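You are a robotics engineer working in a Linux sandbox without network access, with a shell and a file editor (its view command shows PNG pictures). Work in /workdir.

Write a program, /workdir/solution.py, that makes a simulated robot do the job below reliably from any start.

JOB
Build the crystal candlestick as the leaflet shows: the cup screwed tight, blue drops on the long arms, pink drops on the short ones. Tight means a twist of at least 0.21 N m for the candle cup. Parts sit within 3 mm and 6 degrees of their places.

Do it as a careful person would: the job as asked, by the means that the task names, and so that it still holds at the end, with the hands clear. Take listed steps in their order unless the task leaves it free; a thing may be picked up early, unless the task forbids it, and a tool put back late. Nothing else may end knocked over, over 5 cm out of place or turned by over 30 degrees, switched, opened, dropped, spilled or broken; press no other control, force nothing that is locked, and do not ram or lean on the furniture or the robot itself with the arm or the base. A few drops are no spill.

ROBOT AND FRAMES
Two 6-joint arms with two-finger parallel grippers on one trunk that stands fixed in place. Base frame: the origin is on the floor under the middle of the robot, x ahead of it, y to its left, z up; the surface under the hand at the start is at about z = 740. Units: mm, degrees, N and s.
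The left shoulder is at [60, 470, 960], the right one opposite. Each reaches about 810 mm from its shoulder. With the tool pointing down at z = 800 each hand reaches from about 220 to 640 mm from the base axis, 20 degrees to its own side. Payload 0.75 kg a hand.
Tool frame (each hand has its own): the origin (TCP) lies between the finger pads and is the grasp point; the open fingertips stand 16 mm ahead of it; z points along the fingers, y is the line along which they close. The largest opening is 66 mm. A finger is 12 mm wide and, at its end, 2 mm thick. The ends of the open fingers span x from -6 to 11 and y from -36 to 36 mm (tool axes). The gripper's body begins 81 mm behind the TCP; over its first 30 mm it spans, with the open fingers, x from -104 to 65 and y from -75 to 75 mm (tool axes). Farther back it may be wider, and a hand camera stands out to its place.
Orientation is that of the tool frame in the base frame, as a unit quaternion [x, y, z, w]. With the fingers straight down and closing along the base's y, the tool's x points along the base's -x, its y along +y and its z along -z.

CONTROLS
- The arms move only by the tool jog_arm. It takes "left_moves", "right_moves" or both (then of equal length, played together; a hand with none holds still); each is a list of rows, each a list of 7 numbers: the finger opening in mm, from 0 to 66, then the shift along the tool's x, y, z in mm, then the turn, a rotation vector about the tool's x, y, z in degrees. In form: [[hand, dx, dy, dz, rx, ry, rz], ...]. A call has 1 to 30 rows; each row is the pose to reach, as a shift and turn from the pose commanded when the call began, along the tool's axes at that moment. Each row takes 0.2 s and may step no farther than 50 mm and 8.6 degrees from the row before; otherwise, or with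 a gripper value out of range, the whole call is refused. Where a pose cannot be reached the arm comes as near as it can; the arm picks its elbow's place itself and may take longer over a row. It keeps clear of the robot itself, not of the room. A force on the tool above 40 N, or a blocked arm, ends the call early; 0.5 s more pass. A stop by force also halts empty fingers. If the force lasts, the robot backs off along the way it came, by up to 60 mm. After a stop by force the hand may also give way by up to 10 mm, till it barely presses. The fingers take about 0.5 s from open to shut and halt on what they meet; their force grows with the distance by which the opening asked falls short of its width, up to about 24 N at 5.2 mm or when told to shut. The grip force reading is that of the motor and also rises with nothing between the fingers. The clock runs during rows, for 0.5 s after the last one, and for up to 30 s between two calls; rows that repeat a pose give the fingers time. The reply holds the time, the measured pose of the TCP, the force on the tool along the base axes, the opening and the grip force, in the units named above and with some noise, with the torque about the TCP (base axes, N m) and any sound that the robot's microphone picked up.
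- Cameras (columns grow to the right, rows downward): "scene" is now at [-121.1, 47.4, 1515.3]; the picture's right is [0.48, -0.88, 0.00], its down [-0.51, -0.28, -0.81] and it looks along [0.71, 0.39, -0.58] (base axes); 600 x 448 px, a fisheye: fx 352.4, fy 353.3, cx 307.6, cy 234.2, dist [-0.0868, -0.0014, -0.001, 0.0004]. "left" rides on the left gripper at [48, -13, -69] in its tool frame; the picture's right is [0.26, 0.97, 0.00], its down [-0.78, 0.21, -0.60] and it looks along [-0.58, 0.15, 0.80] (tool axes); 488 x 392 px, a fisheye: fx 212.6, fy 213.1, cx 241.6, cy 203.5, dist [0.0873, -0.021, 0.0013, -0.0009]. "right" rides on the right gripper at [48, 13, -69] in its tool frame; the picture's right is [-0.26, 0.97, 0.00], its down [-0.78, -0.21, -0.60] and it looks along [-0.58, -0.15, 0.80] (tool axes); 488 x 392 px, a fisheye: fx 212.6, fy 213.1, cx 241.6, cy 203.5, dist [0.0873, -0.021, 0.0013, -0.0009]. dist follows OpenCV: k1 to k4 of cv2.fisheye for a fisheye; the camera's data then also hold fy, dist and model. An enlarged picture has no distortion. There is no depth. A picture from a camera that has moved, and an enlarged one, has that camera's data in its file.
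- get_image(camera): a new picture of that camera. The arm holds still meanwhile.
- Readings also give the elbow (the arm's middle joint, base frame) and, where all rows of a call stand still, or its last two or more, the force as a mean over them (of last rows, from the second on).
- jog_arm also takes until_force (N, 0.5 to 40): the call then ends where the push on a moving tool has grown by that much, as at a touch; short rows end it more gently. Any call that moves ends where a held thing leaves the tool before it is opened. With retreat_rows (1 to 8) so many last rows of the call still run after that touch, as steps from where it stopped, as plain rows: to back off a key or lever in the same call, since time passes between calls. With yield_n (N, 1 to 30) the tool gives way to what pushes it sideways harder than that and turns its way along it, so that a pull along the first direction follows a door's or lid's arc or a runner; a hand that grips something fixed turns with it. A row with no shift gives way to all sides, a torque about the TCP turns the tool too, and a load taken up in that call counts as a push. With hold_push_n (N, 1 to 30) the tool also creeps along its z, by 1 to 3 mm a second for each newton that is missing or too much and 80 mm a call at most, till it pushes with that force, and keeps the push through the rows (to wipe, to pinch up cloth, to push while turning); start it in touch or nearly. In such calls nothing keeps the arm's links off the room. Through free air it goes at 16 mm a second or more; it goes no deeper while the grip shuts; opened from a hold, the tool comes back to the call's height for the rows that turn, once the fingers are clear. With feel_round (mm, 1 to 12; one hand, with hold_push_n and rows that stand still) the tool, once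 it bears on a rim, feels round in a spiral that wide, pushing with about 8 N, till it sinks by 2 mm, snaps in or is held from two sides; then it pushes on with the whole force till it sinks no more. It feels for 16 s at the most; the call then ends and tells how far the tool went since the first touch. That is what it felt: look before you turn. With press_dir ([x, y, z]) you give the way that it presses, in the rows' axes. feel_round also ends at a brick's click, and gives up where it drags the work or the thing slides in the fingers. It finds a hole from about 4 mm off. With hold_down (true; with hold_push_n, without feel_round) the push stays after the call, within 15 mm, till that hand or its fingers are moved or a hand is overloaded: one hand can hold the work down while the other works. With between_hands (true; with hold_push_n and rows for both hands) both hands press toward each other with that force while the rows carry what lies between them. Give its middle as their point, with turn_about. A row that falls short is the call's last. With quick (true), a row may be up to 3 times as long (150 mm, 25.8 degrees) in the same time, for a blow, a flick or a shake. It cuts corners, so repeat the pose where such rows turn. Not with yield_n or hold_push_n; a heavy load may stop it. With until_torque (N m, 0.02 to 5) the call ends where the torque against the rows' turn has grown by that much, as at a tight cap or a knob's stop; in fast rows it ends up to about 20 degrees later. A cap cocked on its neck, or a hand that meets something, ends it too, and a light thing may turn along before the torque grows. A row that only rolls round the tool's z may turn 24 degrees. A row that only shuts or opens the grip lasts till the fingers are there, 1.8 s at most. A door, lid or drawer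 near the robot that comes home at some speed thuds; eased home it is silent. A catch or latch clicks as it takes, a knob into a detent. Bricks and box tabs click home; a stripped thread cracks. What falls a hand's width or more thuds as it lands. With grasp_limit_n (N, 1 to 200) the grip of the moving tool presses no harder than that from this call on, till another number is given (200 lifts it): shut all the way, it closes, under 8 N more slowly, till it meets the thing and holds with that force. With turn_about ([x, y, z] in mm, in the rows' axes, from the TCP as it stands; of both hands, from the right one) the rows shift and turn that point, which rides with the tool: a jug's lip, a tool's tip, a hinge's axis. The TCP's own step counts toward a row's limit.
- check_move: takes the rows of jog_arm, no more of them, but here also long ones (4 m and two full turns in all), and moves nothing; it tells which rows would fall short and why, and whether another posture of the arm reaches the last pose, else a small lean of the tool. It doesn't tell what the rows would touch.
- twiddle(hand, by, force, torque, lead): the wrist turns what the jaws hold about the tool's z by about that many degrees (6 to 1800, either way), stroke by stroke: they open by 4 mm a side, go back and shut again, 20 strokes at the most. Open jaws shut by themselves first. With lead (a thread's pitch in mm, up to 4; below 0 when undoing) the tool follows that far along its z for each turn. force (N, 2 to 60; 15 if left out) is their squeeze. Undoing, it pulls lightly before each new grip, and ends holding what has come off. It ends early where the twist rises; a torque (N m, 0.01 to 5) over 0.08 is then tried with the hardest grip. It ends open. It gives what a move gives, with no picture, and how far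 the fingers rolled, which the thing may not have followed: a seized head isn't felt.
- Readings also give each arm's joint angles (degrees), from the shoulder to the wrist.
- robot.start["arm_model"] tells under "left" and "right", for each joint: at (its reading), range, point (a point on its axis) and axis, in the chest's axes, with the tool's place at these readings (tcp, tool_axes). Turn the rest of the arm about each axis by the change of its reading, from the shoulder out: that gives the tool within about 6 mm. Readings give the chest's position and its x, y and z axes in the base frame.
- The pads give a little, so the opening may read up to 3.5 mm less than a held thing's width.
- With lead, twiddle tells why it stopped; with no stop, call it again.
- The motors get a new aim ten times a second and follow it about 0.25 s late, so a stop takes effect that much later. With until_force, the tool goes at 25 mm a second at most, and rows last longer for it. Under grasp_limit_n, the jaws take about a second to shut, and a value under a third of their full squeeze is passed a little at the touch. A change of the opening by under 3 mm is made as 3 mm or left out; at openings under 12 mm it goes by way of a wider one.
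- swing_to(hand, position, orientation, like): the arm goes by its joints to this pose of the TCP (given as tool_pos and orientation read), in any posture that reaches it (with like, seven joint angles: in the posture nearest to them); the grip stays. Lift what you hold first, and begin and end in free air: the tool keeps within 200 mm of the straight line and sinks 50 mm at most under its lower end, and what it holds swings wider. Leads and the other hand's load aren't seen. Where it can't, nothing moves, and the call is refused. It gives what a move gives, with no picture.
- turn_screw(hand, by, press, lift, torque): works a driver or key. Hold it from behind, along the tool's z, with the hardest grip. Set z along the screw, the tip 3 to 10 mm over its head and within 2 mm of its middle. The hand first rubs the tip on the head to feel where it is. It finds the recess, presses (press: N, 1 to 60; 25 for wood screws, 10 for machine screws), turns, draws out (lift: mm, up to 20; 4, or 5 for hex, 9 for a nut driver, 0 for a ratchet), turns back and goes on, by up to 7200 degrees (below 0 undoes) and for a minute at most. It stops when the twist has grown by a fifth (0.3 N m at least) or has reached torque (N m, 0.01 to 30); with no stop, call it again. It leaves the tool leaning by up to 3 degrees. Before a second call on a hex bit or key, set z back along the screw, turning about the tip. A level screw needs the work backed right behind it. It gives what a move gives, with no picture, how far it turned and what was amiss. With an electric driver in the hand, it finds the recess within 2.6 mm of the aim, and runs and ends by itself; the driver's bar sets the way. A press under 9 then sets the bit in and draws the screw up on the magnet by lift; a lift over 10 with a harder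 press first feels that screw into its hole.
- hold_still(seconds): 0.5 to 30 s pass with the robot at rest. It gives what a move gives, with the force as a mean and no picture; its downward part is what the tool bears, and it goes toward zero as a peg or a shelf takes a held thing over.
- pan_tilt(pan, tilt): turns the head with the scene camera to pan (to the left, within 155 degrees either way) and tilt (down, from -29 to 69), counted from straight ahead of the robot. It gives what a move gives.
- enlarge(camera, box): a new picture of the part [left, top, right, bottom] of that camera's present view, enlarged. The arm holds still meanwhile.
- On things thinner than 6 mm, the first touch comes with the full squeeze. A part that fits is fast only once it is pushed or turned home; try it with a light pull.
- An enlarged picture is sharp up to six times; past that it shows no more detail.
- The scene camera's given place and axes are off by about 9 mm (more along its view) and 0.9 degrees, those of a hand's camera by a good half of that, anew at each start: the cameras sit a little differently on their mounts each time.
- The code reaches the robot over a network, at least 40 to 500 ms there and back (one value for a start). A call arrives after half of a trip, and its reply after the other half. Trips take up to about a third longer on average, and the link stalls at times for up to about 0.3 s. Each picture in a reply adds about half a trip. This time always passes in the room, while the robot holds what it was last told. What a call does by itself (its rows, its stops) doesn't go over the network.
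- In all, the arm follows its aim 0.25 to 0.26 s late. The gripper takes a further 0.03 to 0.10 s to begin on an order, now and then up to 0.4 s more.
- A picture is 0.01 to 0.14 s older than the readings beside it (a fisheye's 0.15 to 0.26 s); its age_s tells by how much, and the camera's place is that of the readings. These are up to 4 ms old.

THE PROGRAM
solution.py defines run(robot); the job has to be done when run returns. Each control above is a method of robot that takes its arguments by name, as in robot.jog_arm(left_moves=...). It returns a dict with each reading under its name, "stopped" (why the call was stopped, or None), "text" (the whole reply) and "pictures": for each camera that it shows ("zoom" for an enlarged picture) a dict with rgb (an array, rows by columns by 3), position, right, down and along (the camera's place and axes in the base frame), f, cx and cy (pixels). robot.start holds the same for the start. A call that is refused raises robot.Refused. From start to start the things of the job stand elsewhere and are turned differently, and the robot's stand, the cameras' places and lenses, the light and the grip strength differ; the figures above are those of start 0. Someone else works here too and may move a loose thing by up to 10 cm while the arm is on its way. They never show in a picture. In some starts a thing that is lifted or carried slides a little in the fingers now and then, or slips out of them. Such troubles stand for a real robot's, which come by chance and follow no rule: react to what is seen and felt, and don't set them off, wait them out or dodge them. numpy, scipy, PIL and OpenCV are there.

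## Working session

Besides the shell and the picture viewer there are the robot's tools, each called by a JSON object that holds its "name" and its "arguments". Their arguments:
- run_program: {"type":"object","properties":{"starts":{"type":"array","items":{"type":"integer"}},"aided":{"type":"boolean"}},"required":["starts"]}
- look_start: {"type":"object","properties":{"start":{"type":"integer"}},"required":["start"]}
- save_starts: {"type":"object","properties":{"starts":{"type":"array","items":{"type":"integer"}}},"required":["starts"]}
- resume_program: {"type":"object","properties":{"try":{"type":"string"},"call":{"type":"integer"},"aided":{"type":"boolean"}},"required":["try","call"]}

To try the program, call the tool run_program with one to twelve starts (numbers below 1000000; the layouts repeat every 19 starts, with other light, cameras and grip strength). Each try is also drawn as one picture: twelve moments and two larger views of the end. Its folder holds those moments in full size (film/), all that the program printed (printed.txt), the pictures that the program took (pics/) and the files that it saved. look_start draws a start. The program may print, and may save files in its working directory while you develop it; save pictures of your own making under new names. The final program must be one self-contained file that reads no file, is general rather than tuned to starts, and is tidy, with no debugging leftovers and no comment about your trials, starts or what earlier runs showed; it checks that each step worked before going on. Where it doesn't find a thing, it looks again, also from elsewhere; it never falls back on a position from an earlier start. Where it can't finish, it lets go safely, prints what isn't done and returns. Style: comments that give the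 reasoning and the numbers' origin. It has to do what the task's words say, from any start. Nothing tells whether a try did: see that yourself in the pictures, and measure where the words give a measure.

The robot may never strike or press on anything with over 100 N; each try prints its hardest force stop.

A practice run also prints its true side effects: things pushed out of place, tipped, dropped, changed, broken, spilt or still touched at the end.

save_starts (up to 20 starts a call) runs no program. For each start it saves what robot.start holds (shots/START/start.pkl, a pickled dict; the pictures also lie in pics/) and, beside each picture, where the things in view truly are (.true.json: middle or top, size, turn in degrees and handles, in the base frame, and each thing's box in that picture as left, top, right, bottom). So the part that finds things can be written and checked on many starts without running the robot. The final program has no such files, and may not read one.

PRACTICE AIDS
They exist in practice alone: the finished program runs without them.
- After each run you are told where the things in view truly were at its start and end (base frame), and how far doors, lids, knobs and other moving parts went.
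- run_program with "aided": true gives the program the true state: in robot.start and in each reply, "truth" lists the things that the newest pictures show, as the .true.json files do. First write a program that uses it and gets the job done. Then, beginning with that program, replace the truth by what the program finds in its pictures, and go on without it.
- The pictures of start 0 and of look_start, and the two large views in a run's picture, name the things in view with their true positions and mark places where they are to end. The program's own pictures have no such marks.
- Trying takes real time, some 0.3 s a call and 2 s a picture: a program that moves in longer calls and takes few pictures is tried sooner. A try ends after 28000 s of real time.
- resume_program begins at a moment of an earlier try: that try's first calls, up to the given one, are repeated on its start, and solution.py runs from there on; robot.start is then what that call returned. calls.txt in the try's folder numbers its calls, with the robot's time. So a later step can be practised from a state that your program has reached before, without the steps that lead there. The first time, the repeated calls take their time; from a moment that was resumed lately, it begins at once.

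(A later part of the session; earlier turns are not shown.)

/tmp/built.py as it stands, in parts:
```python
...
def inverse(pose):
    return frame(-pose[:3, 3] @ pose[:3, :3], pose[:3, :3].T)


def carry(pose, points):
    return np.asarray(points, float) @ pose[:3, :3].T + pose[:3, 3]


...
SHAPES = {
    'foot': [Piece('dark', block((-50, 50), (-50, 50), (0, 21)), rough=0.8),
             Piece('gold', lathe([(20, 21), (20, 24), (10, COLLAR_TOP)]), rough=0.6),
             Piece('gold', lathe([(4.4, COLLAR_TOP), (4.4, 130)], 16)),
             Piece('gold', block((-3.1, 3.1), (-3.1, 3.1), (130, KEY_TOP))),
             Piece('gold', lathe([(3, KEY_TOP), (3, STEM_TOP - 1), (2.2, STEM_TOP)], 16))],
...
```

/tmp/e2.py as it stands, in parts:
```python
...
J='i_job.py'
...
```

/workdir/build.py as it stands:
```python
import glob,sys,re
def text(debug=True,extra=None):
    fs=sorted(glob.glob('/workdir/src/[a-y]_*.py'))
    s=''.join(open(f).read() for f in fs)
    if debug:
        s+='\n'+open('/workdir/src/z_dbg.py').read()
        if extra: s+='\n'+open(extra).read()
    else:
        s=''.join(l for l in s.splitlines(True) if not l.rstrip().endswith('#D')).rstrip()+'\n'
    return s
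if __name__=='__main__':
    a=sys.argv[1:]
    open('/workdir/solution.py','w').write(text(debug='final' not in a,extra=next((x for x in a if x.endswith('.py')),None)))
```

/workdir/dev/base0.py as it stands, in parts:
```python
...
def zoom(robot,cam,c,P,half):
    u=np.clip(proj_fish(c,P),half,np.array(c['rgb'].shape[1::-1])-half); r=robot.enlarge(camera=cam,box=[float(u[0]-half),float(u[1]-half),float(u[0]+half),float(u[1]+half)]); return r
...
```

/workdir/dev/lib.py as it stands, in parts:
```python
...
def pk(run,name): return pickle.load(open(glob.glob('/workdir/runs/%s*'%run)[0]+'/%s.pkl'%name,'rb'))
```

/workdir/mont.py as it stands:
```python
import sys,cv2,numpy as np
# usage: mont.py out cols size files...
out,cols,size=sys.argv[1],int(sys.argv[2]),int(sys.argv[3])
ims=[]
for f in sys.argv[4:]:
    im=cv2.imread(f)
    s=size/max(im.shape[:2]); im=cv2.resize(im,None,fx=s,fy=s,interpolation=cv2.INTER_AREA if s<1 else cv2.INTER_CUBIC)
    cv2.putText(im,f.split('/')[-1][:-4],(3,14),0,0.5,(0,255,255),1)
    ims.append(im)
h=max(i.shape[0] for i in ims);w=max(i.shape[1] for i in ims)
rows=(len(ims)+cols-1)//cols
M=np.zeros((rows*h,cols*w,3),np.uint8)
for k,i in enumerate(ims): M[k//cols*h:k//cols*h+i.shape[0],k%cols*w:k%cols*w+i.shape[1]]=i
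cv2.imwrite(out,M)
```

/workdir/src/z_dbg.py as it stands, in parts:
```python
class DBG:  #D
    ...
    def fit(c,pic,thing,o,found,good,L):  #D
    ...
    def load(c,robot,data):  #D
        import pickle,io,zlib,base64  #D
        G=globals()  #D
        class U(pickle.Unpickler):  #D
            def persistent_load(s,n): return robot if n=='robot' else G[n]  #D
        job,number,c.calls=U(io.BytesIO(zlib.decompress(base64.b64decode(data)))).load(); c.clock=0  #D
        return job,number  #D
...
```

```bash
cd /workdir && cat src/h_bench.py src/z_dbg.py rep.py lg.sh
```

```text
# ---------------------------------------------------------------- taking and setting down

# Doubt (mm, degrees) about a part that was left alone for a while, and about one just let go.
LEFT_ALONE, LET_GO = spread([3, 3, 0], [0, 0, 2]), STANDING + spread([2, 2, 0], [0, 0, 3])
# Doubt about a part in the fingers, in the tool's axes: the pads fix y, but not x and z.
IN_FINGERS, SLID = spread([1, 0.4, 1], [1, 2, 1]), spread([4, 0.5, 4], [2, 8, 2])
FOOT_MASS = 0.5
SEARCH_SPOTS = block((290, 520), (0, 230, -230), [TABLE])


class Bench:
    """Both hands and the head camera at the table: finds parts, takes them and sets them down."""

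    def __init__(self, robot):
        self.robot, self.world, self.table, self.site = robot, World(), None, None
        self.head = HeadCamera(self.world.errors, robot.start['pictures']['scene'])
        self.hands = [Hand(robot, self.world, side) for side in SIDES]
        self.world.arms = dict(zip(SIDES, self.hands))

    def part(self, kind):
        return self.world.all(kind)[0]

    def loose(self):
        """All that should be on the table by itself; an empty holder is of no more concern."""
        return [thing for thing in self.world.things if not thing.parent and thing.marks()[0] and thing.kind in MARKS]

    def overview(self):
        for hand in self.hands:
            hand.park()
        return Survey(self.world, panorama(self.robot, self.head))

    def find_all(self):
        self.robot.pan_tilt(pan=0, tilt=45)
        self.head.given = camera_pose(self.robot.get_image(camera='scene')['pictures']['scene'])
        for hand in self.hands:
            hand.swing(hand.joints_to(hand.parking()))
            hand.parked = True
        survey = self.overview()
        for kind in MARKS:
            survey.find(self.part(kind))
        survey.map_table()
        for hand in self.hands:
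            self.calibrate(hand)
        for thing in self.loose():
            if thing.missing:
                self.search(thing, survey)
        # By now it is better known where the head camera is.
        self.table = survey.map_table()

    def calibrate(self, hand):
        """Looks at the parts from very different postures, which brings out the arm's errors."""
        known = [thing for thing in self.loose() if not thing.missing]
        own = self.part('crown' if hand.name == 'left' else 'blue holder')
        spots = [thing.place for thing in (own, self.part('foot')) if thing in known]
        views = ([tool for spot in spots for tool in viewpoints(hand, spot + 40 * Z, 190)]
                 or viewpoints(hand, SEARCH_SPOTS[0], 260))
        joints = np.array([joints_for(hand.name, tool) for tool in views])
        apart = np.full(len(views), 10.0)
        for count in range(min(5, len(views))):
            pick = int(apart.argmax())
            apart = np.minimum(
                apart, np.linalg.norm((joints - joints[pick]) * [2, 2, 2, 1, 1, 0.7], axis=1))
            self.reach(hand, views[pick])
            if count < 2:
                hand.look_at_fingers()
            seen = [thing for thing in known if hand.sees(thing.place + 20 * Z)]
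            seen.sort(key=lambda thing: np.linalg.norm(thing.place - hand.eye[:3, 3])
                      - 2 * RADIUS[thing.kind])
            for thing in seen[:3]:
                hand.look(thing)
        DBG.say('zeros', self.world.errors.x[hand.zeros] / DEG, 'camera', self.world.errors.x[hand.camera] / spread(1, 1))  #D

    def look_again(self):
        """Finds anew whatever the head camera no longer sees where it was."""
        survey = self.overview()
        gone = []
        for thing in self.loose():
            thing.loosen(LEFT_ALONE)
            if thing.missing or not self.world.fit(survey.picture, thing):
                gone.append(thing)
        for thing in [thing for thing in gone if not survey.find(thing)]:
            self.search(thing, survey)

    def search(self, thing, survey):
        """With the hands' cameras: where it was, where the head sees its colour, then all over."""
        DBG.step('search', thing.kind)  #D
        spots = [thing.place] * (not thing.missing) + list(survey.sightings(thing, 2))
        for spot in spots + list(SEARCH_SPOTS):
            hand = self.nearer_hand(spot)
            for tool in viewpoints(hand, spot, 220)[:4:3]:
                self.reach(hand, tool)
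                if not thing.missing and hand.sees(thing.place) and hand.look(thing):
                    return
                if Survey(self.world, hand.picture(spot[None], 170)).find(thing):
                    return
        thing.put(NOWHERE, STANDING)

    def nearer_hand(self, place):
        return min(self.hands, key=lambda hand: level_distance(place, SHOULDER[hand.name]))

    def reach(self, hand, tool):
        for other in self.hands:
            if other is not hand:
                other.park()
        hand.travel(tool)

    def sight(self, hand, thing):
        if not hand.look(thing):
            thing.root.loosen(2 * LEFT_ALONE)
            if not hand.look(thing):
                raise Setback(f'the {thing.name} is not where it was')

    def confirm(self, hand, thing):
        """Makes sure that a part just let go has stayed, if need be by looks from elsewhere."""
        if hand.look(thing):
            return
        thing.loosen(spread(2, 3))
        for tool in viewpoints(hand, carry(thing.pose, HULLS[thing.kind].centre), 150)[::3]:
            self.reach(hand, tool)
            if hand.look(thing):
                return
        thing.put(NOWHERE, STANDING)
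        raise Setback(f'the {thing.name} has not stayed where it was put')

    def take(self, hand, thing, grip):
        """Closes in on the thing with a look at each stage, and grips it."""
        DBG.step('take', thing.kind, hand.name, 'tilt', lean_of(frame(axes=-grip[:3, :3])) / DEG)  #D
        hand.grip = opening_for(thing.kind)
        self.reach(hand, backed(thing.pose @ grip, 100 if thing.kind == 'foot' else 75))
        thing.loosen(LEFT_ALONE)
        for distance in (30, 0):
            self.sight(hand, thing)
            if min(hand.room(thing.pose @ grip, self.world.obstacles([thing]), hand.grip)) < 0:
                raise Setback(f'the {thing.name} has to be taken in another way')
            hand.move(backed(thing.pose @ grip, distance))
        hand.look(thing)
        hand.settle(thing.pose @ grip, 1.5)
        hand.fingers(0)
        DBG.say('   width', hand.opening)  #D
        if not hand.grips(thing.kind):
            raise Setback(f'the fingers shut to {hand.opening:.0f} mm on the {thing.name}')
        # The pads have pushed it to their middle and set its axis parallel to them.
        own = inverse(hand.tool) @ thing.pose
        own[:3, :3] = turn(own[1, 2] * np.cross(Y, own[:3, 2])) @ own[:3, :3]
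        own[1, 3] -= carry(own, thing.pivot)[1]
        thing.put(own, IN_FINGERS, hand)
        hand.held, hand.payload = thing, FOOT_MASS * (thing.kind == 'foot')

    def check_hold(self, hand):
        """Looks how the part sits in the fingers now; it may have slid or swung on the pads."""
        thing = hand.held
        thing.loosen(IN_FINGERS / 2)
        if not hand.grips(thing.kind):
            raise Setback(f'the {thing.name} has slipped out')
        if hand.look(thing, least=0.6):
            return
        picture, pads = hand.picture_of(thing, margin=25), frame(carry(thing.own, thing.pivot))
        swung = [pads @ frame(axes=turn(angle * DEG * Y)) @ inverse(pads) @ thing.own
                 for angle in range(-45, 46, 15)]
        _, own = self.world.best_fit(picture, thing, swung, SLID)
        if own is None:
            raise Setback(f'the {thing.name} is not seen in the fingers')
        thing.put(own, SLID / 2, hand)
        self.world.fit(picture, thing)

    def let_go(self, hand, pose, doubt, parent=None):
        """Opens the fingers; the part is then expected in this pose."""
        thing, hand.held, hand.payload = hand.held, None, 0.0
        thing.put(pose, doubt, parent)
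        hand.fingers(opening_for(thing.kind))

    def fetch(self, thing, goals, rise):
        """Takes the thing so that it can be set into one of the goals; None if no grip serves."""
        if thing.missing:
            raise Setback(f'the {thing.name} is nowhere to be seen')
        way = best_way(self.hands, thing, goals, rise)
        if not way:
            return None
        hand, grip = way
        self.take(hand, thing, grip)
        hand.move(shifted(hand.tool, 15 * Z if thing.kind == 'foot' else 30 * Z), learn=False)
        return hand

    def set_down(self, hand, goals, holder=None):
        """Onto the table or into a holder. The heavy foot is kept just over the table."""
        thing = hand.held
        DBG.step('set down', thing.kind)  #D
        _, goal = best_setting(hand, thing.kind, inverse(thing.own), goals, 30)

        def tool(height):
            return shifted(goal, height * Z) @ inverse(thing.own)

        if thing.kind == 'foot':
            hand.move(tool(15), learn=False)
        else:
            self.reach(hand, tool(35))
        self.check_hold(hand)
        if holder:
            hand.settle(tool(25))
        hand.move(tool(5), 0.3, learn=False)
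        hand.payload = 0.0
        hand.move(tool(-2), 0.15, learn=False)
        if holder:
            self.let_go(hand, inverse(holder.pose) @ goal, 2 * IN_HOLE, holder)
        else:
            self.let_go(hand, on_table(thing.pose), LET_GO)
        hand.move(backed(hand.tool, 100 if thing.kind == 'foot' else 60))
        self.confirm(hand, thing)

    def set_aside(self, thing):
        """A drop goes back into a free hole, anything else to a free place on the table."""
        holder = self.part(thing.kind + ' holder') if thing.kind in DROP_HEIGHT else None
        if holder:
            choices = [turned(carry(holder.pose, hole[:3, 3]), 180, holder.yaw) for hole in HOLES
                       if all(level_distance(drop.own[:3, 3], hole[:3, 3]) > 20
                              for drop in holder.marks()[1])]
        else:
            choices = [turned(place)
                       for place in spare_places(self.world, self.table, thing, self.site)]
        for goals in choices:
            hand = thing.hand or self.fetch(thing, goals, 35)
            if hand and np.isfinite(best_setting(hand, thing.kind, inverse(thing.own), goals, 35)[0]):
                return self.set_down(hand, goals, holder)
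        raise Setback(f'there is no place to set the {thing.name} aside')

    def withdraw(self, hand):
        """Out of whatever it was at: straight up with a part, straight back without."""
        thing, foot = hand.held, self.part('foot')
        hand.fingers(hand.grip)
        if thing and not hand.grips(thing.kind):
            hand.held, hand.payload = None, 0.0
            thing.put(on_table(thing.pose) if thing is foot else NOWHERE, LET_GO)
        if hand.held is foot:
            self.set_down(hand, [on_table(foot.pose)])
        elif hand.held:
            outward = carry(thing.pose, thing.pivot) - foot.place
            away = np.hypot(*outward[:2])
            if away < ARM_LENGTH.get(thing.kind, 0) + 5 and abs(outward[2] - CROWN_SEAT) < 15:
                # Its ring may be on a hook: over the end post and off it.
                hand.move(shifted(hand.tool, (CROWN_SEAT + 4 - outward[2]) * Z), 0.12, learn=False)
                hand.move(shifted(hand.tool, 30 * level(heading(outward))), 0.12, learn=False)
            rise = max(30, (away < 30) * (TABLE + STEM_TOP + 40 - thing.place[2]))
            hand.move(shifted(hand.tool, rise * Z), 0.3, learn=False)
        elif not hand.parked:
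            hand.fingers(min(OPEN, max(hand.grip, hand.opening + 14)))
            if min(hand.room(hand.tool, self.world.obstacles())) < 30:
                hand.move(backed(hand.tool, 50), 0.3, learn=False)

    def recover(self):
        """After a setback: hands clear, all parts found again, and nothing held."""
        for hand in self.hands:
            self.withdraw(hand)
        self.look_again()
        for hand in self.hands:
            if hand.held:
                self.set_aside(hand.held)


class DBG:  #D
    ims=[]; quiet=False; save=False; n=0; tag=''  #D
    log=None  #D
    @classmethod  #D
    def out(c,*a,**k):  #D
        if c.save and not c.log: c.log=open('log.txt','w')  #D
        print(*a,file=c.log,flush=True)  #D
    @classmethod  #D
    def say(c,*a):  #D
        c.out(*[np.round(x,1) if isinstance(x,(np.ndarray,float)) and not (isinstance(x,float) and abs(x)<1) else x for x in a],flush=True)  #D
    @classmethod  #D
    def fit(c,pic,thing,o,found,good,L):  #D
        if 'miss' not in L or len(o)<20:  #D
            if not c.quiet: c.out('   fit',pic.camera.name,thing.kind,'too few',len(o))  #D
            return  #D
        if c.quiet==2 or (pic.camera.name=='scene' and c.save and L['doubt'][0,0]>100): return  #D
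        c.n+=1  #D
        if c.save: import pickle; h=pic.camera; c.fits.append(dict(n=c.n,pic=c.pics,kind=thing.kind,cam=h.name,eye=h.eye,pose=thing.pose,white=h.white,held=bool(thing.hand),tool=getattr(h,'tool',None),w=getattr(h,'opening',0),truth=c.truth)); c.n%5 or pickle.dump(c.fits,open('fits.pkl','wb'))  #D
        if not c.quiet: c.out('   fit#%d %s %s n%d found %.2f col %.2f mah %.1f %s'%(c.n,pic.camera.name,thing.kind,len(o),found,o.colour_share(),L['pull']@L['twist'],'' if good else 'REJECTED'),(L['twist']/[1,1,1,DEG,DEG,DEG]).round(1),c.true(thing) if good and thing.kind!='fingers' else '')  #D
        im=np.ascontiguousarray((np.clip(pic.rgb[...,::-1]*.8,0,1)**.8*255).astype(np.uint8))  #D
        for p,e,k,b in zip(o.pixels,L['miss'],L['contrast'],o.blur): cv2.circle(im,tuple(np.round(p*8).astype(int)),7,(0,255,0) if abs(e)<2*b and k>.04 else (0,0,255),-1,cv2.LINE_AA,3)  #D
        cv2.putText(im,'%d %s %.2f %s'%(c.n,thing.kind,found,'' if good else 'NO'),(4,40),0,.8,(255,0,255),2)  #D
        if c.save: cv2.imwrite('f%03d.jpg'%c.n,im)  #D
        else: c.ims.append(im)  #D
    moves=[]; fits=[]; pics=0  #D
    @classmethod  #D
    def move(c,h,before,n,o):  #D
        import pickle  #D
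        c.moves.append(dict(side=h.name,before=before,q=h.q,aim=h.aim,wanted=h.wanted,way=h.way.copy(),n=n,o=o,payload=h.payload,F=h.reply[h.name+'_contact_force'],T=h.reply[h.name+'_ft_torque'],clock=h.reply['clock'],w=h.opening))  #D
        if h.reply['stopped']: c.out('      call',o,'STOP:',h.reply['stopped'],'F',h.reply[h.name+'_contact_force'],'T',h.reply[h.name+'_ft_torque'],[(k,v) for k,v in h.reply.items() if k[:4] not in('left','righ','text','trut','pict','cloc','stop','ches','head')])  #D
        if c.save and len(c.moves)%10==0: pickle.dump(c.moves,open('moves.pkl','wb'))  #D
    truth=None  #D
    KIND={'candlestick foot':'foot','round stem bead':'round bead','long stem bead':'long bead','hook crown':'crown','candle':'candle','long prism drop':'blue','short prism drop':'pink','candle cup':'cup','drop holder':'holder'}  #D
    @classmethod  #D
    def final(c,job):  #D
        import pickle; c.step('END'); pickle.dump(c.fits,open('fits.pkl','wb')); pickle.dump(c.moves,open('moves.pkl','wb'))  #D
        if c.truth: [c.say('   final',t.kind,c.rel(job,t)) for t in job.world.things if t.built_in]  #D
    @classmethod  #D
    def start(c,robot):  #D
        import time  #D
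        c.save=True; np.set_printoptions(suppress=True,linewidth=200,precision=2); c.calls=c.clock=0  #D
        class R:  #D
            def __getattr__(s,n):  #D
                f=getattr(robot,n)  #D
                if n in('start','Refused'): return f  #D
                def g(**k):  #D
                    r=f(**k); c.calls+=1; c.pics+=n=='enlarge'; c.truth=r.get('truth') or c.truth; c.clock=r.get('clock',getattr(c,'clock',0)); return r  #D
                return g  #D
        c.raw=R(); return c.raw  #D
    @classmethod  #D
    def step(c,*a):  #D
        c.say('== call %d t %.0f'%(c.calls,c.clock),*a)  #D
    @classmethod  #D
    def mark(c,job,name,number=None):  #D
        import pickle  #D
        c.step('MARK',name,number); G=globals()  #D
        class P(pickle.Pickler):  #D
            def persistent_id(s,o): return 'robot' if o is job.robot else 'NOWHERE' if o is NOWHERE else o.__name__ if isinstance(o,type) and G.get(o.__name__) is o else None  #D
        for h in job.hands: h.reply={k:v for k,v in h.reply.items() if k not in('pictures','arm_model')}  #D
        for h in job.hands+[job.head]: h.lens=dict(h.lens,rgb=np.zeros(h.lens['rgb'].shape[:2]+(0,),np.uint8))  #D
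        P(open('ck%d.pkl'%c.calls,'wb')).dump((job,number,c.calls))  #D
    @classmethod  #D
    def load(c,robot,data):  #D
        import pickle,io,zlib,base64  #D
        G=globals()  #D
        class U(pickle.Unpickler):  #D
            def persistent_load(s,n): return robot if n=='robot' else G[n]  #D
        job,number,c.calls=U(io.BytesIO(zlib.decompress(base64.b64decode(data)))).load(); c.clock=0  #D
        return job,number  #D
    @classmethod  #D
    def rel(c,job,t):  #D
        if not c.truth: return ''  #D
        c.raw.get_image(camera='scene'); m=[u for u in c.truth if c.KIND.get(u['name'])==t.kind]; f=[u for u in c.truth if c.KIND.get(u['name'])=='foot']  #D
        if not m or not f: return 'TRUE unseen'  #D
        u=min(m,key=lambda u:np.linalg.norm(u['centre']-carry(t.pose,[0,0,u['size'][2]/2]))); f=f[0]; d=np.array(u['centre'])-f['centre']; z=u['centre'][2]-740  #D
        if t.kind in DROP_HEIGHT: return 'TRUE r-L %.1f off %.1f ringz %.1f yaw %.0f tilt %s/%s'%(np.hypot(*d[:2])-ARM_LENGTH[t.kind],wrapped(heading(d)-f['yaw']*DEG,45*DEG)*np.hypot(*d[:2]),z+u['size'][2]/2-140,wrapped(u['yaw']-f['yaw'],45),u['tilt'],f['tilt'])  #D
        return 'TRUE %s z %.1f yaw %.0f tilt %s/%s foot %s %.0f'%(d[:2],z-u['size'][2]/2,wrapped(u['yaw']-f['yaw'],360),u['tilt'],f['tilt'],f['centre'][:2],f['yaw'])  #D
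    @classmethod  #D
    def true(c,t):  #D
        m=[u for u in c.truth or [] if c.KIND.get(u['name'])==('holder' if 'holder' in t.kind else t.kind)]  #D
        if not m: return ''  #D
        p=carry(t.pose,[0,0,m[0]['size'][2]/2]); u=min(m,key=lambda u:np.linalg.norm(u['centre']-p))  #D
        return ' err %s yaw %.0f tilt %.0f/%s'%((p-u['centre']).round(1),wrapped(t.yaw/DEG-u['yaw'],90),lean_of(t.pose)/DEG,u['tilt'])  #D
import sys,glob,re,collections
for d in sorted(glob.glob('/workdir/runs/%s*'%sys.argv[1]),key=lambda d:(d[:17],int(d.split('start')[-1]))):
    L=open(d+'/log.txt').read().splitlines(); o=[d[14:]]
    o.append('tight '+' '.join('%.2f'%float(l.split()[1]) for l in L if 'tightened' in l))
    o.append('strokes %d'%sum('stroke' in l for l in L))
    o.append('turns '+' '.join('%s'%l.split('by')[1].strip()[:-2] for l in L if 'turn by' in l))
    q=[float(l.split('off by')[1]) for l in L if 'quarters' in l]; o.append('off '+' '.join('%d'%x for x in q if abs(x)>8)+' (%d)'%len(q))
    o.append('seat %d'%sum('released' in l for l in L)); o.append('aims %d'%sum('MARK over' in l for l in L))
    f=[l.split() for l in L if 'final' in l and 'r-L' in l]
    if f: o.append('dev '+' '.join('%.1f'%(float(x[4])+8) for x in f)+' tilt<=%d yaw<=%d'%(max(int(x[12].split('/')[0]) for x in f),max(abs(float(x[10])) for x in f)))
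    r=collections.Counter(re.match(r'\s*fit#\d+ \w+ (.*?) n\d',l).group(1) for l in L if 'REJECTED' in l and 'crown' not in l and 'scene' not in l)
    o.append('rej '+str(dict(r)))
    print(' | '.join(o))
    for l in L:
        if 'SETBACK' in l or 'NOT THR' in l or ('STOP' in l and 'until_torque' not in l) or 'search' in l: print('    ',l[:int(sys.argv[2]) if len(sys.argv)>2 else 150])
#!/bin/bash
# lg.sh RUN [from-pattern] : short log
f=$(ls -d /workdir/runs/$1* | head -1)/log.txt
if [ -n "$2" ]; then sed -n "/$2/,/${3:-ZZZZ}/p" $f; else cat $f; fi | sed -e 's/ col [0-9.]*//' -e 's/  */ /g' -e 's/found //' -e 's/ n[0-9][0-9]* / /' | cut -c1-${W:-150}
```

```bash
cd /workdir && python3 rep.py 023 && for s in 1 2 7 9; do echo S$s; grep -E "released|threaded|lowered" runs/023_start$s/log.txt | sed -e 's/  */ /g' | cut -c1-130; done | head -120
```

```text
023_start1 | tight 0.22 0.22 0.23 0.21 0.23 0.24 0.29 | strokes 7 | turns 45 90 60 90 | off 12 -9 (8) | seat 8 | aims 5 | dev 0.5 -0.8 0.5 0.5 0.1 -0.9 -1.2 0.1 tilt<=2 yaw<=4 | rej {}
     == call 407 t 692 SETBACK screw the cup tight the cup does not get tight
023_start2 | tight 0.28 | strokes 5 | turns 90 135 90 | off  (7) | seat 8 | aims 5 | dev -2.8 0.0 -1.0 -3.2 0.2 1.5 0.6 -1.6 tilt<=3 yaw<=4 | rej {}
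     == call 55 t 90 search round bead
023_start7 | tight 0.27 | strokes 5 | turns 60 75 90 90 | off  (8) | seat 9 | aims 5 | dev -0.1 -2.0 -0.1 -1.0 1.2 -0.1 -0.1 2.6 tilt<=3 yaw<=1 | rej {}
023_start9 | tight 0.31 | strokes 5 | turns 90 90 30 60 90 90 | off -10 (7) | seat 8 | aims 5 | dev -1.8 0.4 1.0 -1.2 0.5 -1.5 -0.4 0.5 tilt<=2 yaw<=3 | rej {}
     == call 467 t 864 SETBACK hang pink drop 1 the pink drop has to be taken anew
     == call 494 t 913 SETBACK hang pink drop 1 the pink drop has to be taken anew
S1
 threaded TRUE r-L -7.3 off -0.7 ringz 3.0 yaw -2 tilt 1/0
 lowered TRUE r-L -7.3 off -0.7 ringz -5.0 yaw -1 tilt 1/0
 released [0.9 0.7 0. ] 2.2 TRUE r-L -6.5 off 0.5 ringz -5.0 yaw -1 tilt 3/0
 threaded TRUE r-L -9.7 off 2.1 ringz -2.0 yaw -2 tilt 1/0
 lowered TRUE r-L -9.3 off -0.9 ringz -5.0 yaw -2 tilt 1/0
 released [0.3 1.1 0. ] 1.6 TRUE r-L -8.5 off 0.2 ringz -5.0 yaw -2 tilt 2/0
 threaded TRUE r-L -8.8 off -1.6 ringz 2.0 yaw -2 tilt 1/0
 lowered TRUE r-L -8.8 off -1.6 ringz -5.0 yaw -2 tilt 1/0
 released [0.1 0.6 0. ] 1.5 TRUE r-L -8.2 off -0.8 ringz -5.0 yaw -2 tilt 2/0
 threaded TRUE r-L -8.3 off -1.7 ringz 3.0 yaw -2 tilt 1/0
 lowered TRUE r-L -8.3 off -1.7 ringz -5.0 yaw -1 tilt 1/0
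 released [0.9 0.8 0. ] 1.5 TRUE r-L -7.2 off -0.1 ringz -5.0 yaw -1 tilt 2/0
 threaded TRUE r-L -8.2 off 0.3 ringz 3.0 yaw -3 tilt 1/0
 lowered TRUE r-L -8.2 off 0.3 ringz -4.0 yaw -3 tilt 1/0
 released [0.7 0.9 0.1] 2.8 TRUE r-L -8.2 off 0.3 ringz -5.0 yaw -3 tilt 3/0
 threaded TRUE r-L -10.0 off -1.0 ringz 2.0 yaw -3 tilt 1/0
 lowered TRUE r-L -10.0 off -1.0 ringz -4.0 yaw -3 tilt 1/0
 released [0.3 0.5 0.1] 1.8 TRUE r-L -9.0 off -0.8 ringz -5.0 yaw -4 tilt 2/0
 threaded TRUE r-L -9.6 off -1.3 ringz 2.0 yaw -2 tilt 1/0
 lowered TRUE r-L -10.0 off 0.0 ringz -5.0 yaw -2 tilt 1/0
 released [-0.3 0.4 0.1] 1.3 TRUE r-L -9.2 off -0.5 ringz -5.0 yaw -2 tilt 1/0
 threaded TRUE r-L -8.2 off -1.5 ringz 2.0 yaw -2 tilt 1/0
 lowered TRUE r-L -8.9 off -0.2 ringz -5.0 yaw -2 tilt 1/0
 released [ 0.4 -0.1 0.1] 0.7815858352906575 TRUE r-L -7.9 off -0.5 ringz -5.0 yaw -2 tilt 0/0
S2
 threaded TRUE r-L -10.5 off 1.3 ringz 2.0 yaw -2 tilt 1/0
 lowered TRUE r-L -10.2 off 0.3 ringz -5.0 yaw -2 tilt 1/0
 released [-1.1 0.5 0.2] 1.6 TRUE r-L -9.5 off 1.6 ringz -5.0 yaw -2 tilt 2/0
 threaded TRUE r-L -8.7 off -1.3 ringz 3.0 yaw 1 tilt 1/0
 lowered TRUE r-L -8.7 off -1.3 ringz -5.0 yaw 1 tilt 1/0
 released [-0.2 1.6 0.1] 2.5 TRUE r-L -8.3 off 0.9 ringz -5.0 yaw 1 tilt 2/0
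 threaded TRUE r-L -8.0 off -0.1 ringz 3.0 yaw 0 tilt 1/0
 lowered TRUE r-L -7.1 off 0.2 ringz -5.0 yaw 0 tilt 1/0
 released [-0.2 0.7 -0. ] 1.1 TRUE r-L -7.3 off 1.2 ringz -5.0 yaw 0 tilt 2/0
 threaded TRUE r-L -11.8 off -2.5 ringz 1.0 yaw 0 tilt 3/0
 lowered TRUE r-L -11.8 off -2.5 ringz -4.0 yaw 0 tilt 3/0
 released [0.6 1.5 0.1] 2.1 TRUE r-L -10.3 off -0.8 ringz -5.0 yaw 1 tilt 2/0
 threaded TRUE r-L -7.9 off 0.1 ringz 1.0 yaw -1 tilt 2/0
 lowered TRUE r-L -7.9 off 0.1 ringz -3.0 yaw -1 tilt 2/0
 released [ 1.5 0.9 -0. ] 5.0 TRUE r-L -7.4 off 1.0 ringz -5.0 yaw -1 tilt 4/0
 threaded TRUE r-L -7.0 off -0.3 ringz 2.0 yaw -2 tilt 3/0
 lowered TRUE r-L -8.3 off -0.8 ringz -2.0 yaw -2 tilt 4/0
 released [ 1.8 0.9 -0.1] 4.2 TRUE r-L -5.6 off 0.2 ringz -5.0 yaw -1 tilt 3/0
 threaded TRUE r-L -10.0 off -0.6 ringz 4.0 yaw -4 tilt 2/0
 lowered TRUE r-L -8.7 off -1.1 ringz -4.0 yaw -4 tilt 2/0
 released [1.4 0.6 0. ] 3.8 TRUE r-L -8.1 off 0.2 ringz -5.0 yaw -4 tilt 3/0
 threaded TRUE r-L -8.3 off -0.2 ringz 2.0 yaw -3 tilt 1/0
 lowered TRUE r-L -10.5 off -0.1 ringz -2.0 yaw -3 tilt 1/0
 released [-0.1 0.8 0.1] 3.1 TRUE r-L -9.6 off 0.3 ringz -5.0 yaw -3 tilt 3/0
S7
 threaded TRUE r-L -8.7 off 0.9 ringz 2.0 yaw 1 tilt 1/0
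 lowered TRUE r-L -8.2 off 0.0 ringz -5.0 yaw 1 tilt 1/0
 released [0.4 1.4 0. ] 2.4 TRUE r-L -7.8 off 1.4 ringz -5.0 yaw 1 tilt 2/0
 threaded TRUE r-L -9.6 off 0.4 ringz 3.0 yaw 0 tilt 1/0
 lowered TRUE r-L -8.5 off -1.3 ringz -5.0 yaw 0 tilt 1/0
 released [0.1 1. 0.1] 2.6 TRUE r-L -8.7 off 0.9 ringz -5.0 yaw 0 tilt 2/0
 threaded TRUE r-L -7.3 off 0.6 ringz 2.0 yaw 0 tilt 2/0
 lowered TRUE r-L -7.3 off 0.6 ringz -5.0 yaw -1 tilt 2/0
 released [ 1.4 0.9 -0. ] 2.1 TRUE r-L -6.5 off 1.1 ringz -5.0 yaw -1 tilt 2/0
 threaded TRUE r-L -8.8 off -0.2 ringz 1.0 yaw -1 tilt 2/0
 lowered TRUE r-L -8.8 off -0.2 ringz -4.0 yaw -1 tilt 2/0
 released [0.9 0.7 0. ] 1.9 TRUE r-L -7.8 off -0.3 ringz -5.0 yaw 0 tilt 2/0
 threaded TRUE r-L -8.2 off -0.9 ringz 7.0 yaw -1 tilt 3/0
 lowered TRUE r-L -6.8 off -1.0 ringz -5.0 yaw -1 tilt 3/0
 released [ 1.9 0.5 -0.2] 1.7 TRUE r-L -5.3 off 0.3 ringz -5.0 yaw -1 tilt 2/0
 threaded TRUE r-L -7.9 off 0.5 ringz 4.0 yaw -1 tilt 3/0
 lowered TRUE r-L -9.2 off 0.9 ringz -3.0 yaw -1 tilt 3/0
 released [ 1.5 0.4 -0.1] 2.6 TRUE r-L -7.9 off 0.5 ringz -5.0 yaw -1 tilt 1/0
 threaded TRUE r-L -7.3 off -0.7 ringz 3.0 yaw -1 tilt 1/0
 lowered TRUE r-L -5.6 off 0.3 ringz -4.0 yaw -1 tilt 1/0
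 released [ 3.2 1. -0.2] 4.4 TRUE r-L -5.6 off 0.3 ringz -5.0 yaw -1 tilt 4/0
 threaded TRUE r-L -7.3 off -0.7 ringz 3.0 yaw -1 tilt 1/0
 lowered TRUE r-L -8.7 off -0.4 ringz -5.0 yaw -1 tilt 1/0
 released [0.8 0.7 0. ] 3.3 TRUE r-L -8.3 off 1.0 ringz -5.0 yaw -1 tilt 2/0
 threaded TRUE r-L -5.7 off -1.4 ringz 4.0 yaw -2 tilt 1/0
 lowered TRUE r-L -5.7 off -1.4 ringz -5.0 yaw -1 tilt 1/0
 released [ 1.7 0.7 -0.2] 2.6 TRUE r-L -5.4 off -0.0 ringz -5.0 yaw -1 tilt 3/0
S9
 threaded TRUE r-L -10.9 off 1.0 ringz 5.0 yaw -1 tilt 1/0
 lowered TRUE r-L -7.8 off 1.1 ringz -5.0 yaw 0 tilt 1/0
 released [0.5 0. 0. ] 0.4696359100796861 TRUE r-L -7.8 off 1.1 ringz -5.0 yaw 0 tilt 1/0
 threaded TRUE r-L -9.0 off 1.2 ringz 4.0 yaw 0 tilt 1/0
 lowered TRUE r-L -8.6 off 0.3 ringz -4.0 yaw 0 tilt 1/0
 released [0.8 0.7 0. ] 1.9 TRUE r-L -8.0 off 1.6 ringz -5.0 yaw 0 tilt 3/0
 threaded TRUE r-L -7.4 off 1.0 ringz 3.0 yaw 0 tilt 1/0
 lowered TRUE r-L -7.4 off 1.0 ringz -4.0 yaw 0 tilt 1/0
 released [0.3 0.4 0. ] 0.5267089742678892 TRUE r-L -7.4 off 1.0 ringz -5.0 yaw 0 tilt 1/0
 threaded TRUE r-L -10.6 off 0.2 ringz 0.0 yaw -2 tilt 1/0
 lowered TRUE r-L -10.6 off 0.2 ringz -5.0 yaw -2 tilt 1/0
 released [-0.1 -0. 0.1] 0.7806757576872859 TRUE r-L -9.7 off -0.3 ringz -5.0 yaw -2 tilt 1/0
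 threaded TRUE r-L -8.5 off 0.2 ringz 2.0 yaw -1 tilt 1/0
 lowered TRUE r-L -8.5 off 0.2 ringz -5.0 yaw -1 tilt 1/0
 released [0.2 0. 0.1] 0.5230607732543253 TRUE r-L -8.1 off -0.8 ringz -5.0 yaw -1 tilt 0/0
 threaded TRUE r-L -9.5 off 0.6 ringz 4.0 yaw -3 tilt 2/0
 lowered TRUE r-L -10.5 off 0.7 ringz -5.0 yaw -3 tilt 2/0
 released [ 0.5 -0.4 0.1] 0.4521220362138397 TRUE r-L -9.5 off 0.6 ringz -5.0 yaw -3 tilt 0/0
 threaded TRUE r-L -9.7 off 0.5 ringz 4.0 yaw -2 tilt 1/0
 lowered TRUE r-L -8.7 off 0.4 ringz -5.0 yaw -2 tilt 1/0
 released [0.8 0.7 0.1] 2.9 TRUE r-L -8.5 off 1.4 ringz -5.0 yaw -2 tilt 3/0
 threaded TRUE r-L -8.5 off 0.5 ringz 2.0 yaw -3 tilt 1/0
 lowered TRUE r-L -8.4 off 1.5 ringz -4.0 yaw -3 tilt 2/0
 released [0.5 0.1 0.1] 1.3 TRUE r-L -7.5 off 0.4 ringz -5.0 yaw -3 tilt 1/0
```

```bash
cd /workdir && W=170 ./lg.sh 023_start2 "MARK hang blue drop 4" "MARK hang pink drop 1" | tail -32; python3 mont.py /tmp/m.png 3 440 runs/023_start2/f{162,163,164,165,166,167}.jpg
```

```text
 fit#148 left crown 0.60 mah 6.0 REJECTED [ 1. 0.1 0.2 -0. -7.4 9.9] 
 fit#149 left crown 0.78 mah 19.7 [ 1. -0.1 0.6 -0.1 13.5 -18. ] err [ 0.7 0.3 -0.3] yaw -0 tilt 0/0
 fit#150 left crown 0.76 mah 6.3 [ 1. -0.1 0.5 -0.2 7.6 -10.1] err [ 0.6 0.4 -0.3] yaw 0 tilt 0/0
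 fit#151 left crown 0.76 mah 0.5 [ 1. -0.1 0.4 -0.1 1.6 -2. ] err [ 0.6 0.4 -0.3] yaw 0 tilt 0/0
 fit#152 left crown 0.77 mah 2.4 [ 1.1 -0.1 0.4 -0.1 -4.4 6. ] err [ 0.6 0.4 -0.3] yaw 0 tilt 0/0
 fit#153 left crown 0.76 mah 11.9 [ 1.1 -0.2 0.5 -0. -10.3 14. ] err [ 0.6 0.4 -0.3] yaw 0 tilt 0/0
 fit#154 left crown 0.58 mah 11.9 REJECTED [ 1. 0. 0.3 -0.1 10.5 -14.1] 
 fit#155 left crown 0.58 mah 2.3 REJECTED [ 1. -0. 0.4 -0.1 4.5 -6.1] 
 quarters [2.8 1.6 1.4 1.5] off by -2.1
 fit#156 left crown 0.76 mah 0.2 [ 0.1 -0.2 0.4 -0.1 -0.1 0.3] err [ 0.6 0.4 -0.3] yaw 0 tilt 0/0
== call 370 t 684 MARK drop cost 1.7 hook 4 None
== call 370 t 684 take blue left tilt 30.0
 fit#157 left blue 0.86 mah 0.8 [ 0.3 0.3 0.9 -0.1 -0.5 -0.7] err [ 0.3 -0.4 0.1] yaw -0 tilt 1/0
 fit#158 left blue 0.86 mah 0.3 [-0. -0. 0.3 -0.1 0.2 0.1] err [ 0.4 -0.4 0.1] yaw -0 tilt 1/0
 fit#159 left blue 0.84 mah 2.3 [-0.3 -0.2 0.6 0. 0.2 0. ] err [ 0.6 -0.6 0.1] yaw -0 tilt 1/0
 settled 0 [ 0.8 0.3 -2. 0.1 0.2 0.2]
 width 19.0
 fit#160 left blue 0.83 mah 2.5 [ 0.5 -0.3 0.1 2.7 -0.2 1. ] err [0.3 0.6 0.4] yaw -0 tilt 2/1
 fit#161 left crown 0.92 mah 0.9 [-0. 1. 1.3 -0.1 0.2 0.1] err [ 0.4 -1.1 -0.3] yaw 0 tilt 0/0
 fit#162 left crown 0.95 mah 2.1 [-0.4 -0.3 0.8 -0.1 -0.1 0.3] err [-0. -1.4 -0.3] yaw 0 tilt 0/0
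 fit#163 left blue 0.82 mah 1.1 [ 0.1 -0.4 1. 0.3 -0.3 0.2] err [ 0.4 1.2 -0.2] yaw -1 tilt 0/2
 settled 0 [-0.2 -0.5 0.4 -0.5 -0.4 0.3]
 before TRUE r-L 7.2 off -1.9 ringz 2.0 yaw 0 tilt 2/0
 fit#164 left crown 0.98 mah 5.3 [ 0.3 0.3 0.1 -0.4 0. 0.2] err [ 0.2 -1.8 -0.3] yaw 0 tilt 0/0
 fit#165 left blue 0.76 mah 0.1 [ 0.1 -0.3 0.7 0.1 0.3 0. ] err [0.3 0.7 0.1] yaw -0 tilt 0/3
 settled 1 [-0.1 0.1 1. -0.1 -0.1 0. ]
 threaded TRUE r-L -11.8 off -2.5 ringz 1.0 yaw 0 tilt 3/0
 lowered TRUE r-L -11.8 off -2.5 ringz -4.0 yaw 0 tilt 3/0
 fit#166 left crown 0.73 mah 3.8 [-0. 0.1 -1.8 0.1 -0.1 -0.3] err [ 0.3 -1. -0.3] yaw 0 tilt 0/0
 fit#167 left blue 0.79 mah 1.9 [-1.6 1.2 -4.4 1.1 1.2 -2.6] err [ 0.2 1. -0.1] yaw -0 tilt 2/2
 released [0.6 1.5 0.1] 2.1 TRUE r-L -10.3 off -0.8 ringz -5.0 yaw 1 tilt 2/0
== call 395 t 730 MARK hang pink drop 1 None
```

View /tmp/m.png

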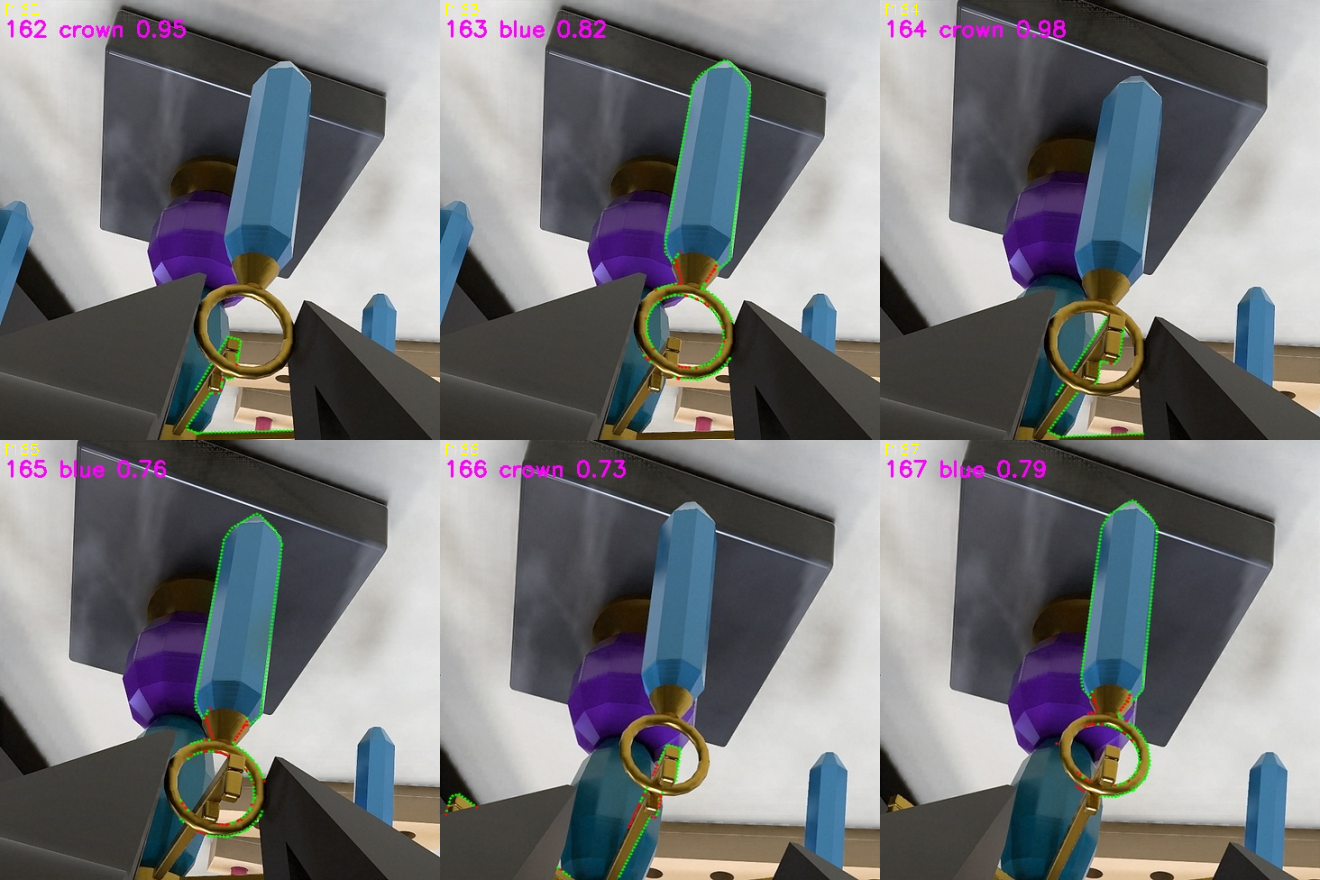

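```bash
cd /workdir && cat dev/lib.py && python3 - <<'E'
import sys; sys.path.insert(0,'dev')
from lib import *
import glob
F=pk('023_start2','fits')
f=[x for x in F if x['n']==167][0]; g=[x for x in F if x['n']==166][0]
print(f['pic'])
P=sorted(glob.glob('runs/023_start2/pics/*zoom.png')); print(len(P),P[f['pic']-1])
import json,cv2,numpy as np
im=cv2.imread(P[f['pic']-1]); J=json.load(open(P[f['pic']-1][:-4]+'.json')); print(J)
S=4
big=cv2.resize(im,None,fx=S,fy=S,interpolation=cv2.INTER_CUBIC); raw=big.copy()
for fit,kind,col in((g,'crown',(0,255,0)),(f,'blue',(0,0,255))):
    V=inverse(f['eye'])@fit['pose']
    for p in SHAPES[kind]:
        c=carry(V,p.corners)
        if c[:,2].min()<10: continue
        px=(np.array([J['cx'],J['cy']])+J['f']*c[:,:2]/c[:,2:]+.5)*S-.5
        cv2.polylines(big,[cv2.convexHull(px.round().astype(np.int32))],True,col,1,cv2.LINE_AA)
cv2.imwrite('/tmp/m.png',np.hstack([raw[1000:1750,720:1300],big[1000:1750,720:1300]]))
E
```

```text
import sys,pickle,json,time
sys.path.insert(0,'/workdir')
import build
open('/tmp/built.py','w').write(build.text())
exec(compile(build.text(),'/tmp/built.py','exec'))
np.set_printoptions(suppress=True,linewidth=170,precision=2)
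def show(ims,cols=4,size=330,f='/tmp/a.png'):
    ims=[cv2.resize(i,(size,int(size*i.shape[0]/i.shape[1])),interpolation=cv2.INTER_AREA) for i in ims]
    h=max(i.shape[0] for i in ims); ims=[np.pad(i,((0,h-i.shape[0]),(0,0),(0,0))) for i in ims]
    while len(ims)%cols: ims.append(ims[0]*0)
    cv2.imwrite(f,np.vstack([np.hstack(ims[i:i+cols]) for i in range(0,len(ims),cols)]))
KIND={'candlestick foot':'foot','round stem bead':'round bead','long stem bead':'long bead','hook crown':'crown','candle':'candle','long prism drop':'blue','short prism drop':'pink','candle cup':'cup','drop holder':'holder'}
def true_things(n):
    d=json.load(open('/workdir/shots/%d/pics/000_scene.true.json'%n)); d=d if isinstance(d,list) else d['things']
    return [(KIND[t['name']],upright([t['centre'][0],t['centre'][1],t['foot_top_z'][0]],(t['yaw']+(90 if t['name']=='drop holder' else 0))*DEG)) for t in d if t['name'] in KIND]
import zlib,base64,glob
class Fake:
    class Refused(Exception): pass
def ck(run,call):
    d=glob.glob('/workdir/runs/%s*'%run)[0]
    job,number=DBG.load(Fake(),base64.b64encode(zlib.compress(open('%s/ck%s.pkl'%(d,call),'rb').read())))
    return job
def pk(run,name): return pickle.load(open(glob.glob('/workdir/runs/%s*'%run)[0]+'/%s.pkl'%name,'rb'))
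127
177 runs/023_start2/pics/434_zoom.png
{'position': [355.6, 320.6, 945.0], 'right': [0.9768, -0.176, -0.1215], 'down': [0.0515, -0.3578, 0.9324], 'along': [-0.2076, -0.9171, -0.3404], 'f': 706.0, 'cx': 220.5, 'cy': 546.6, 'age_s': 0.235}
```

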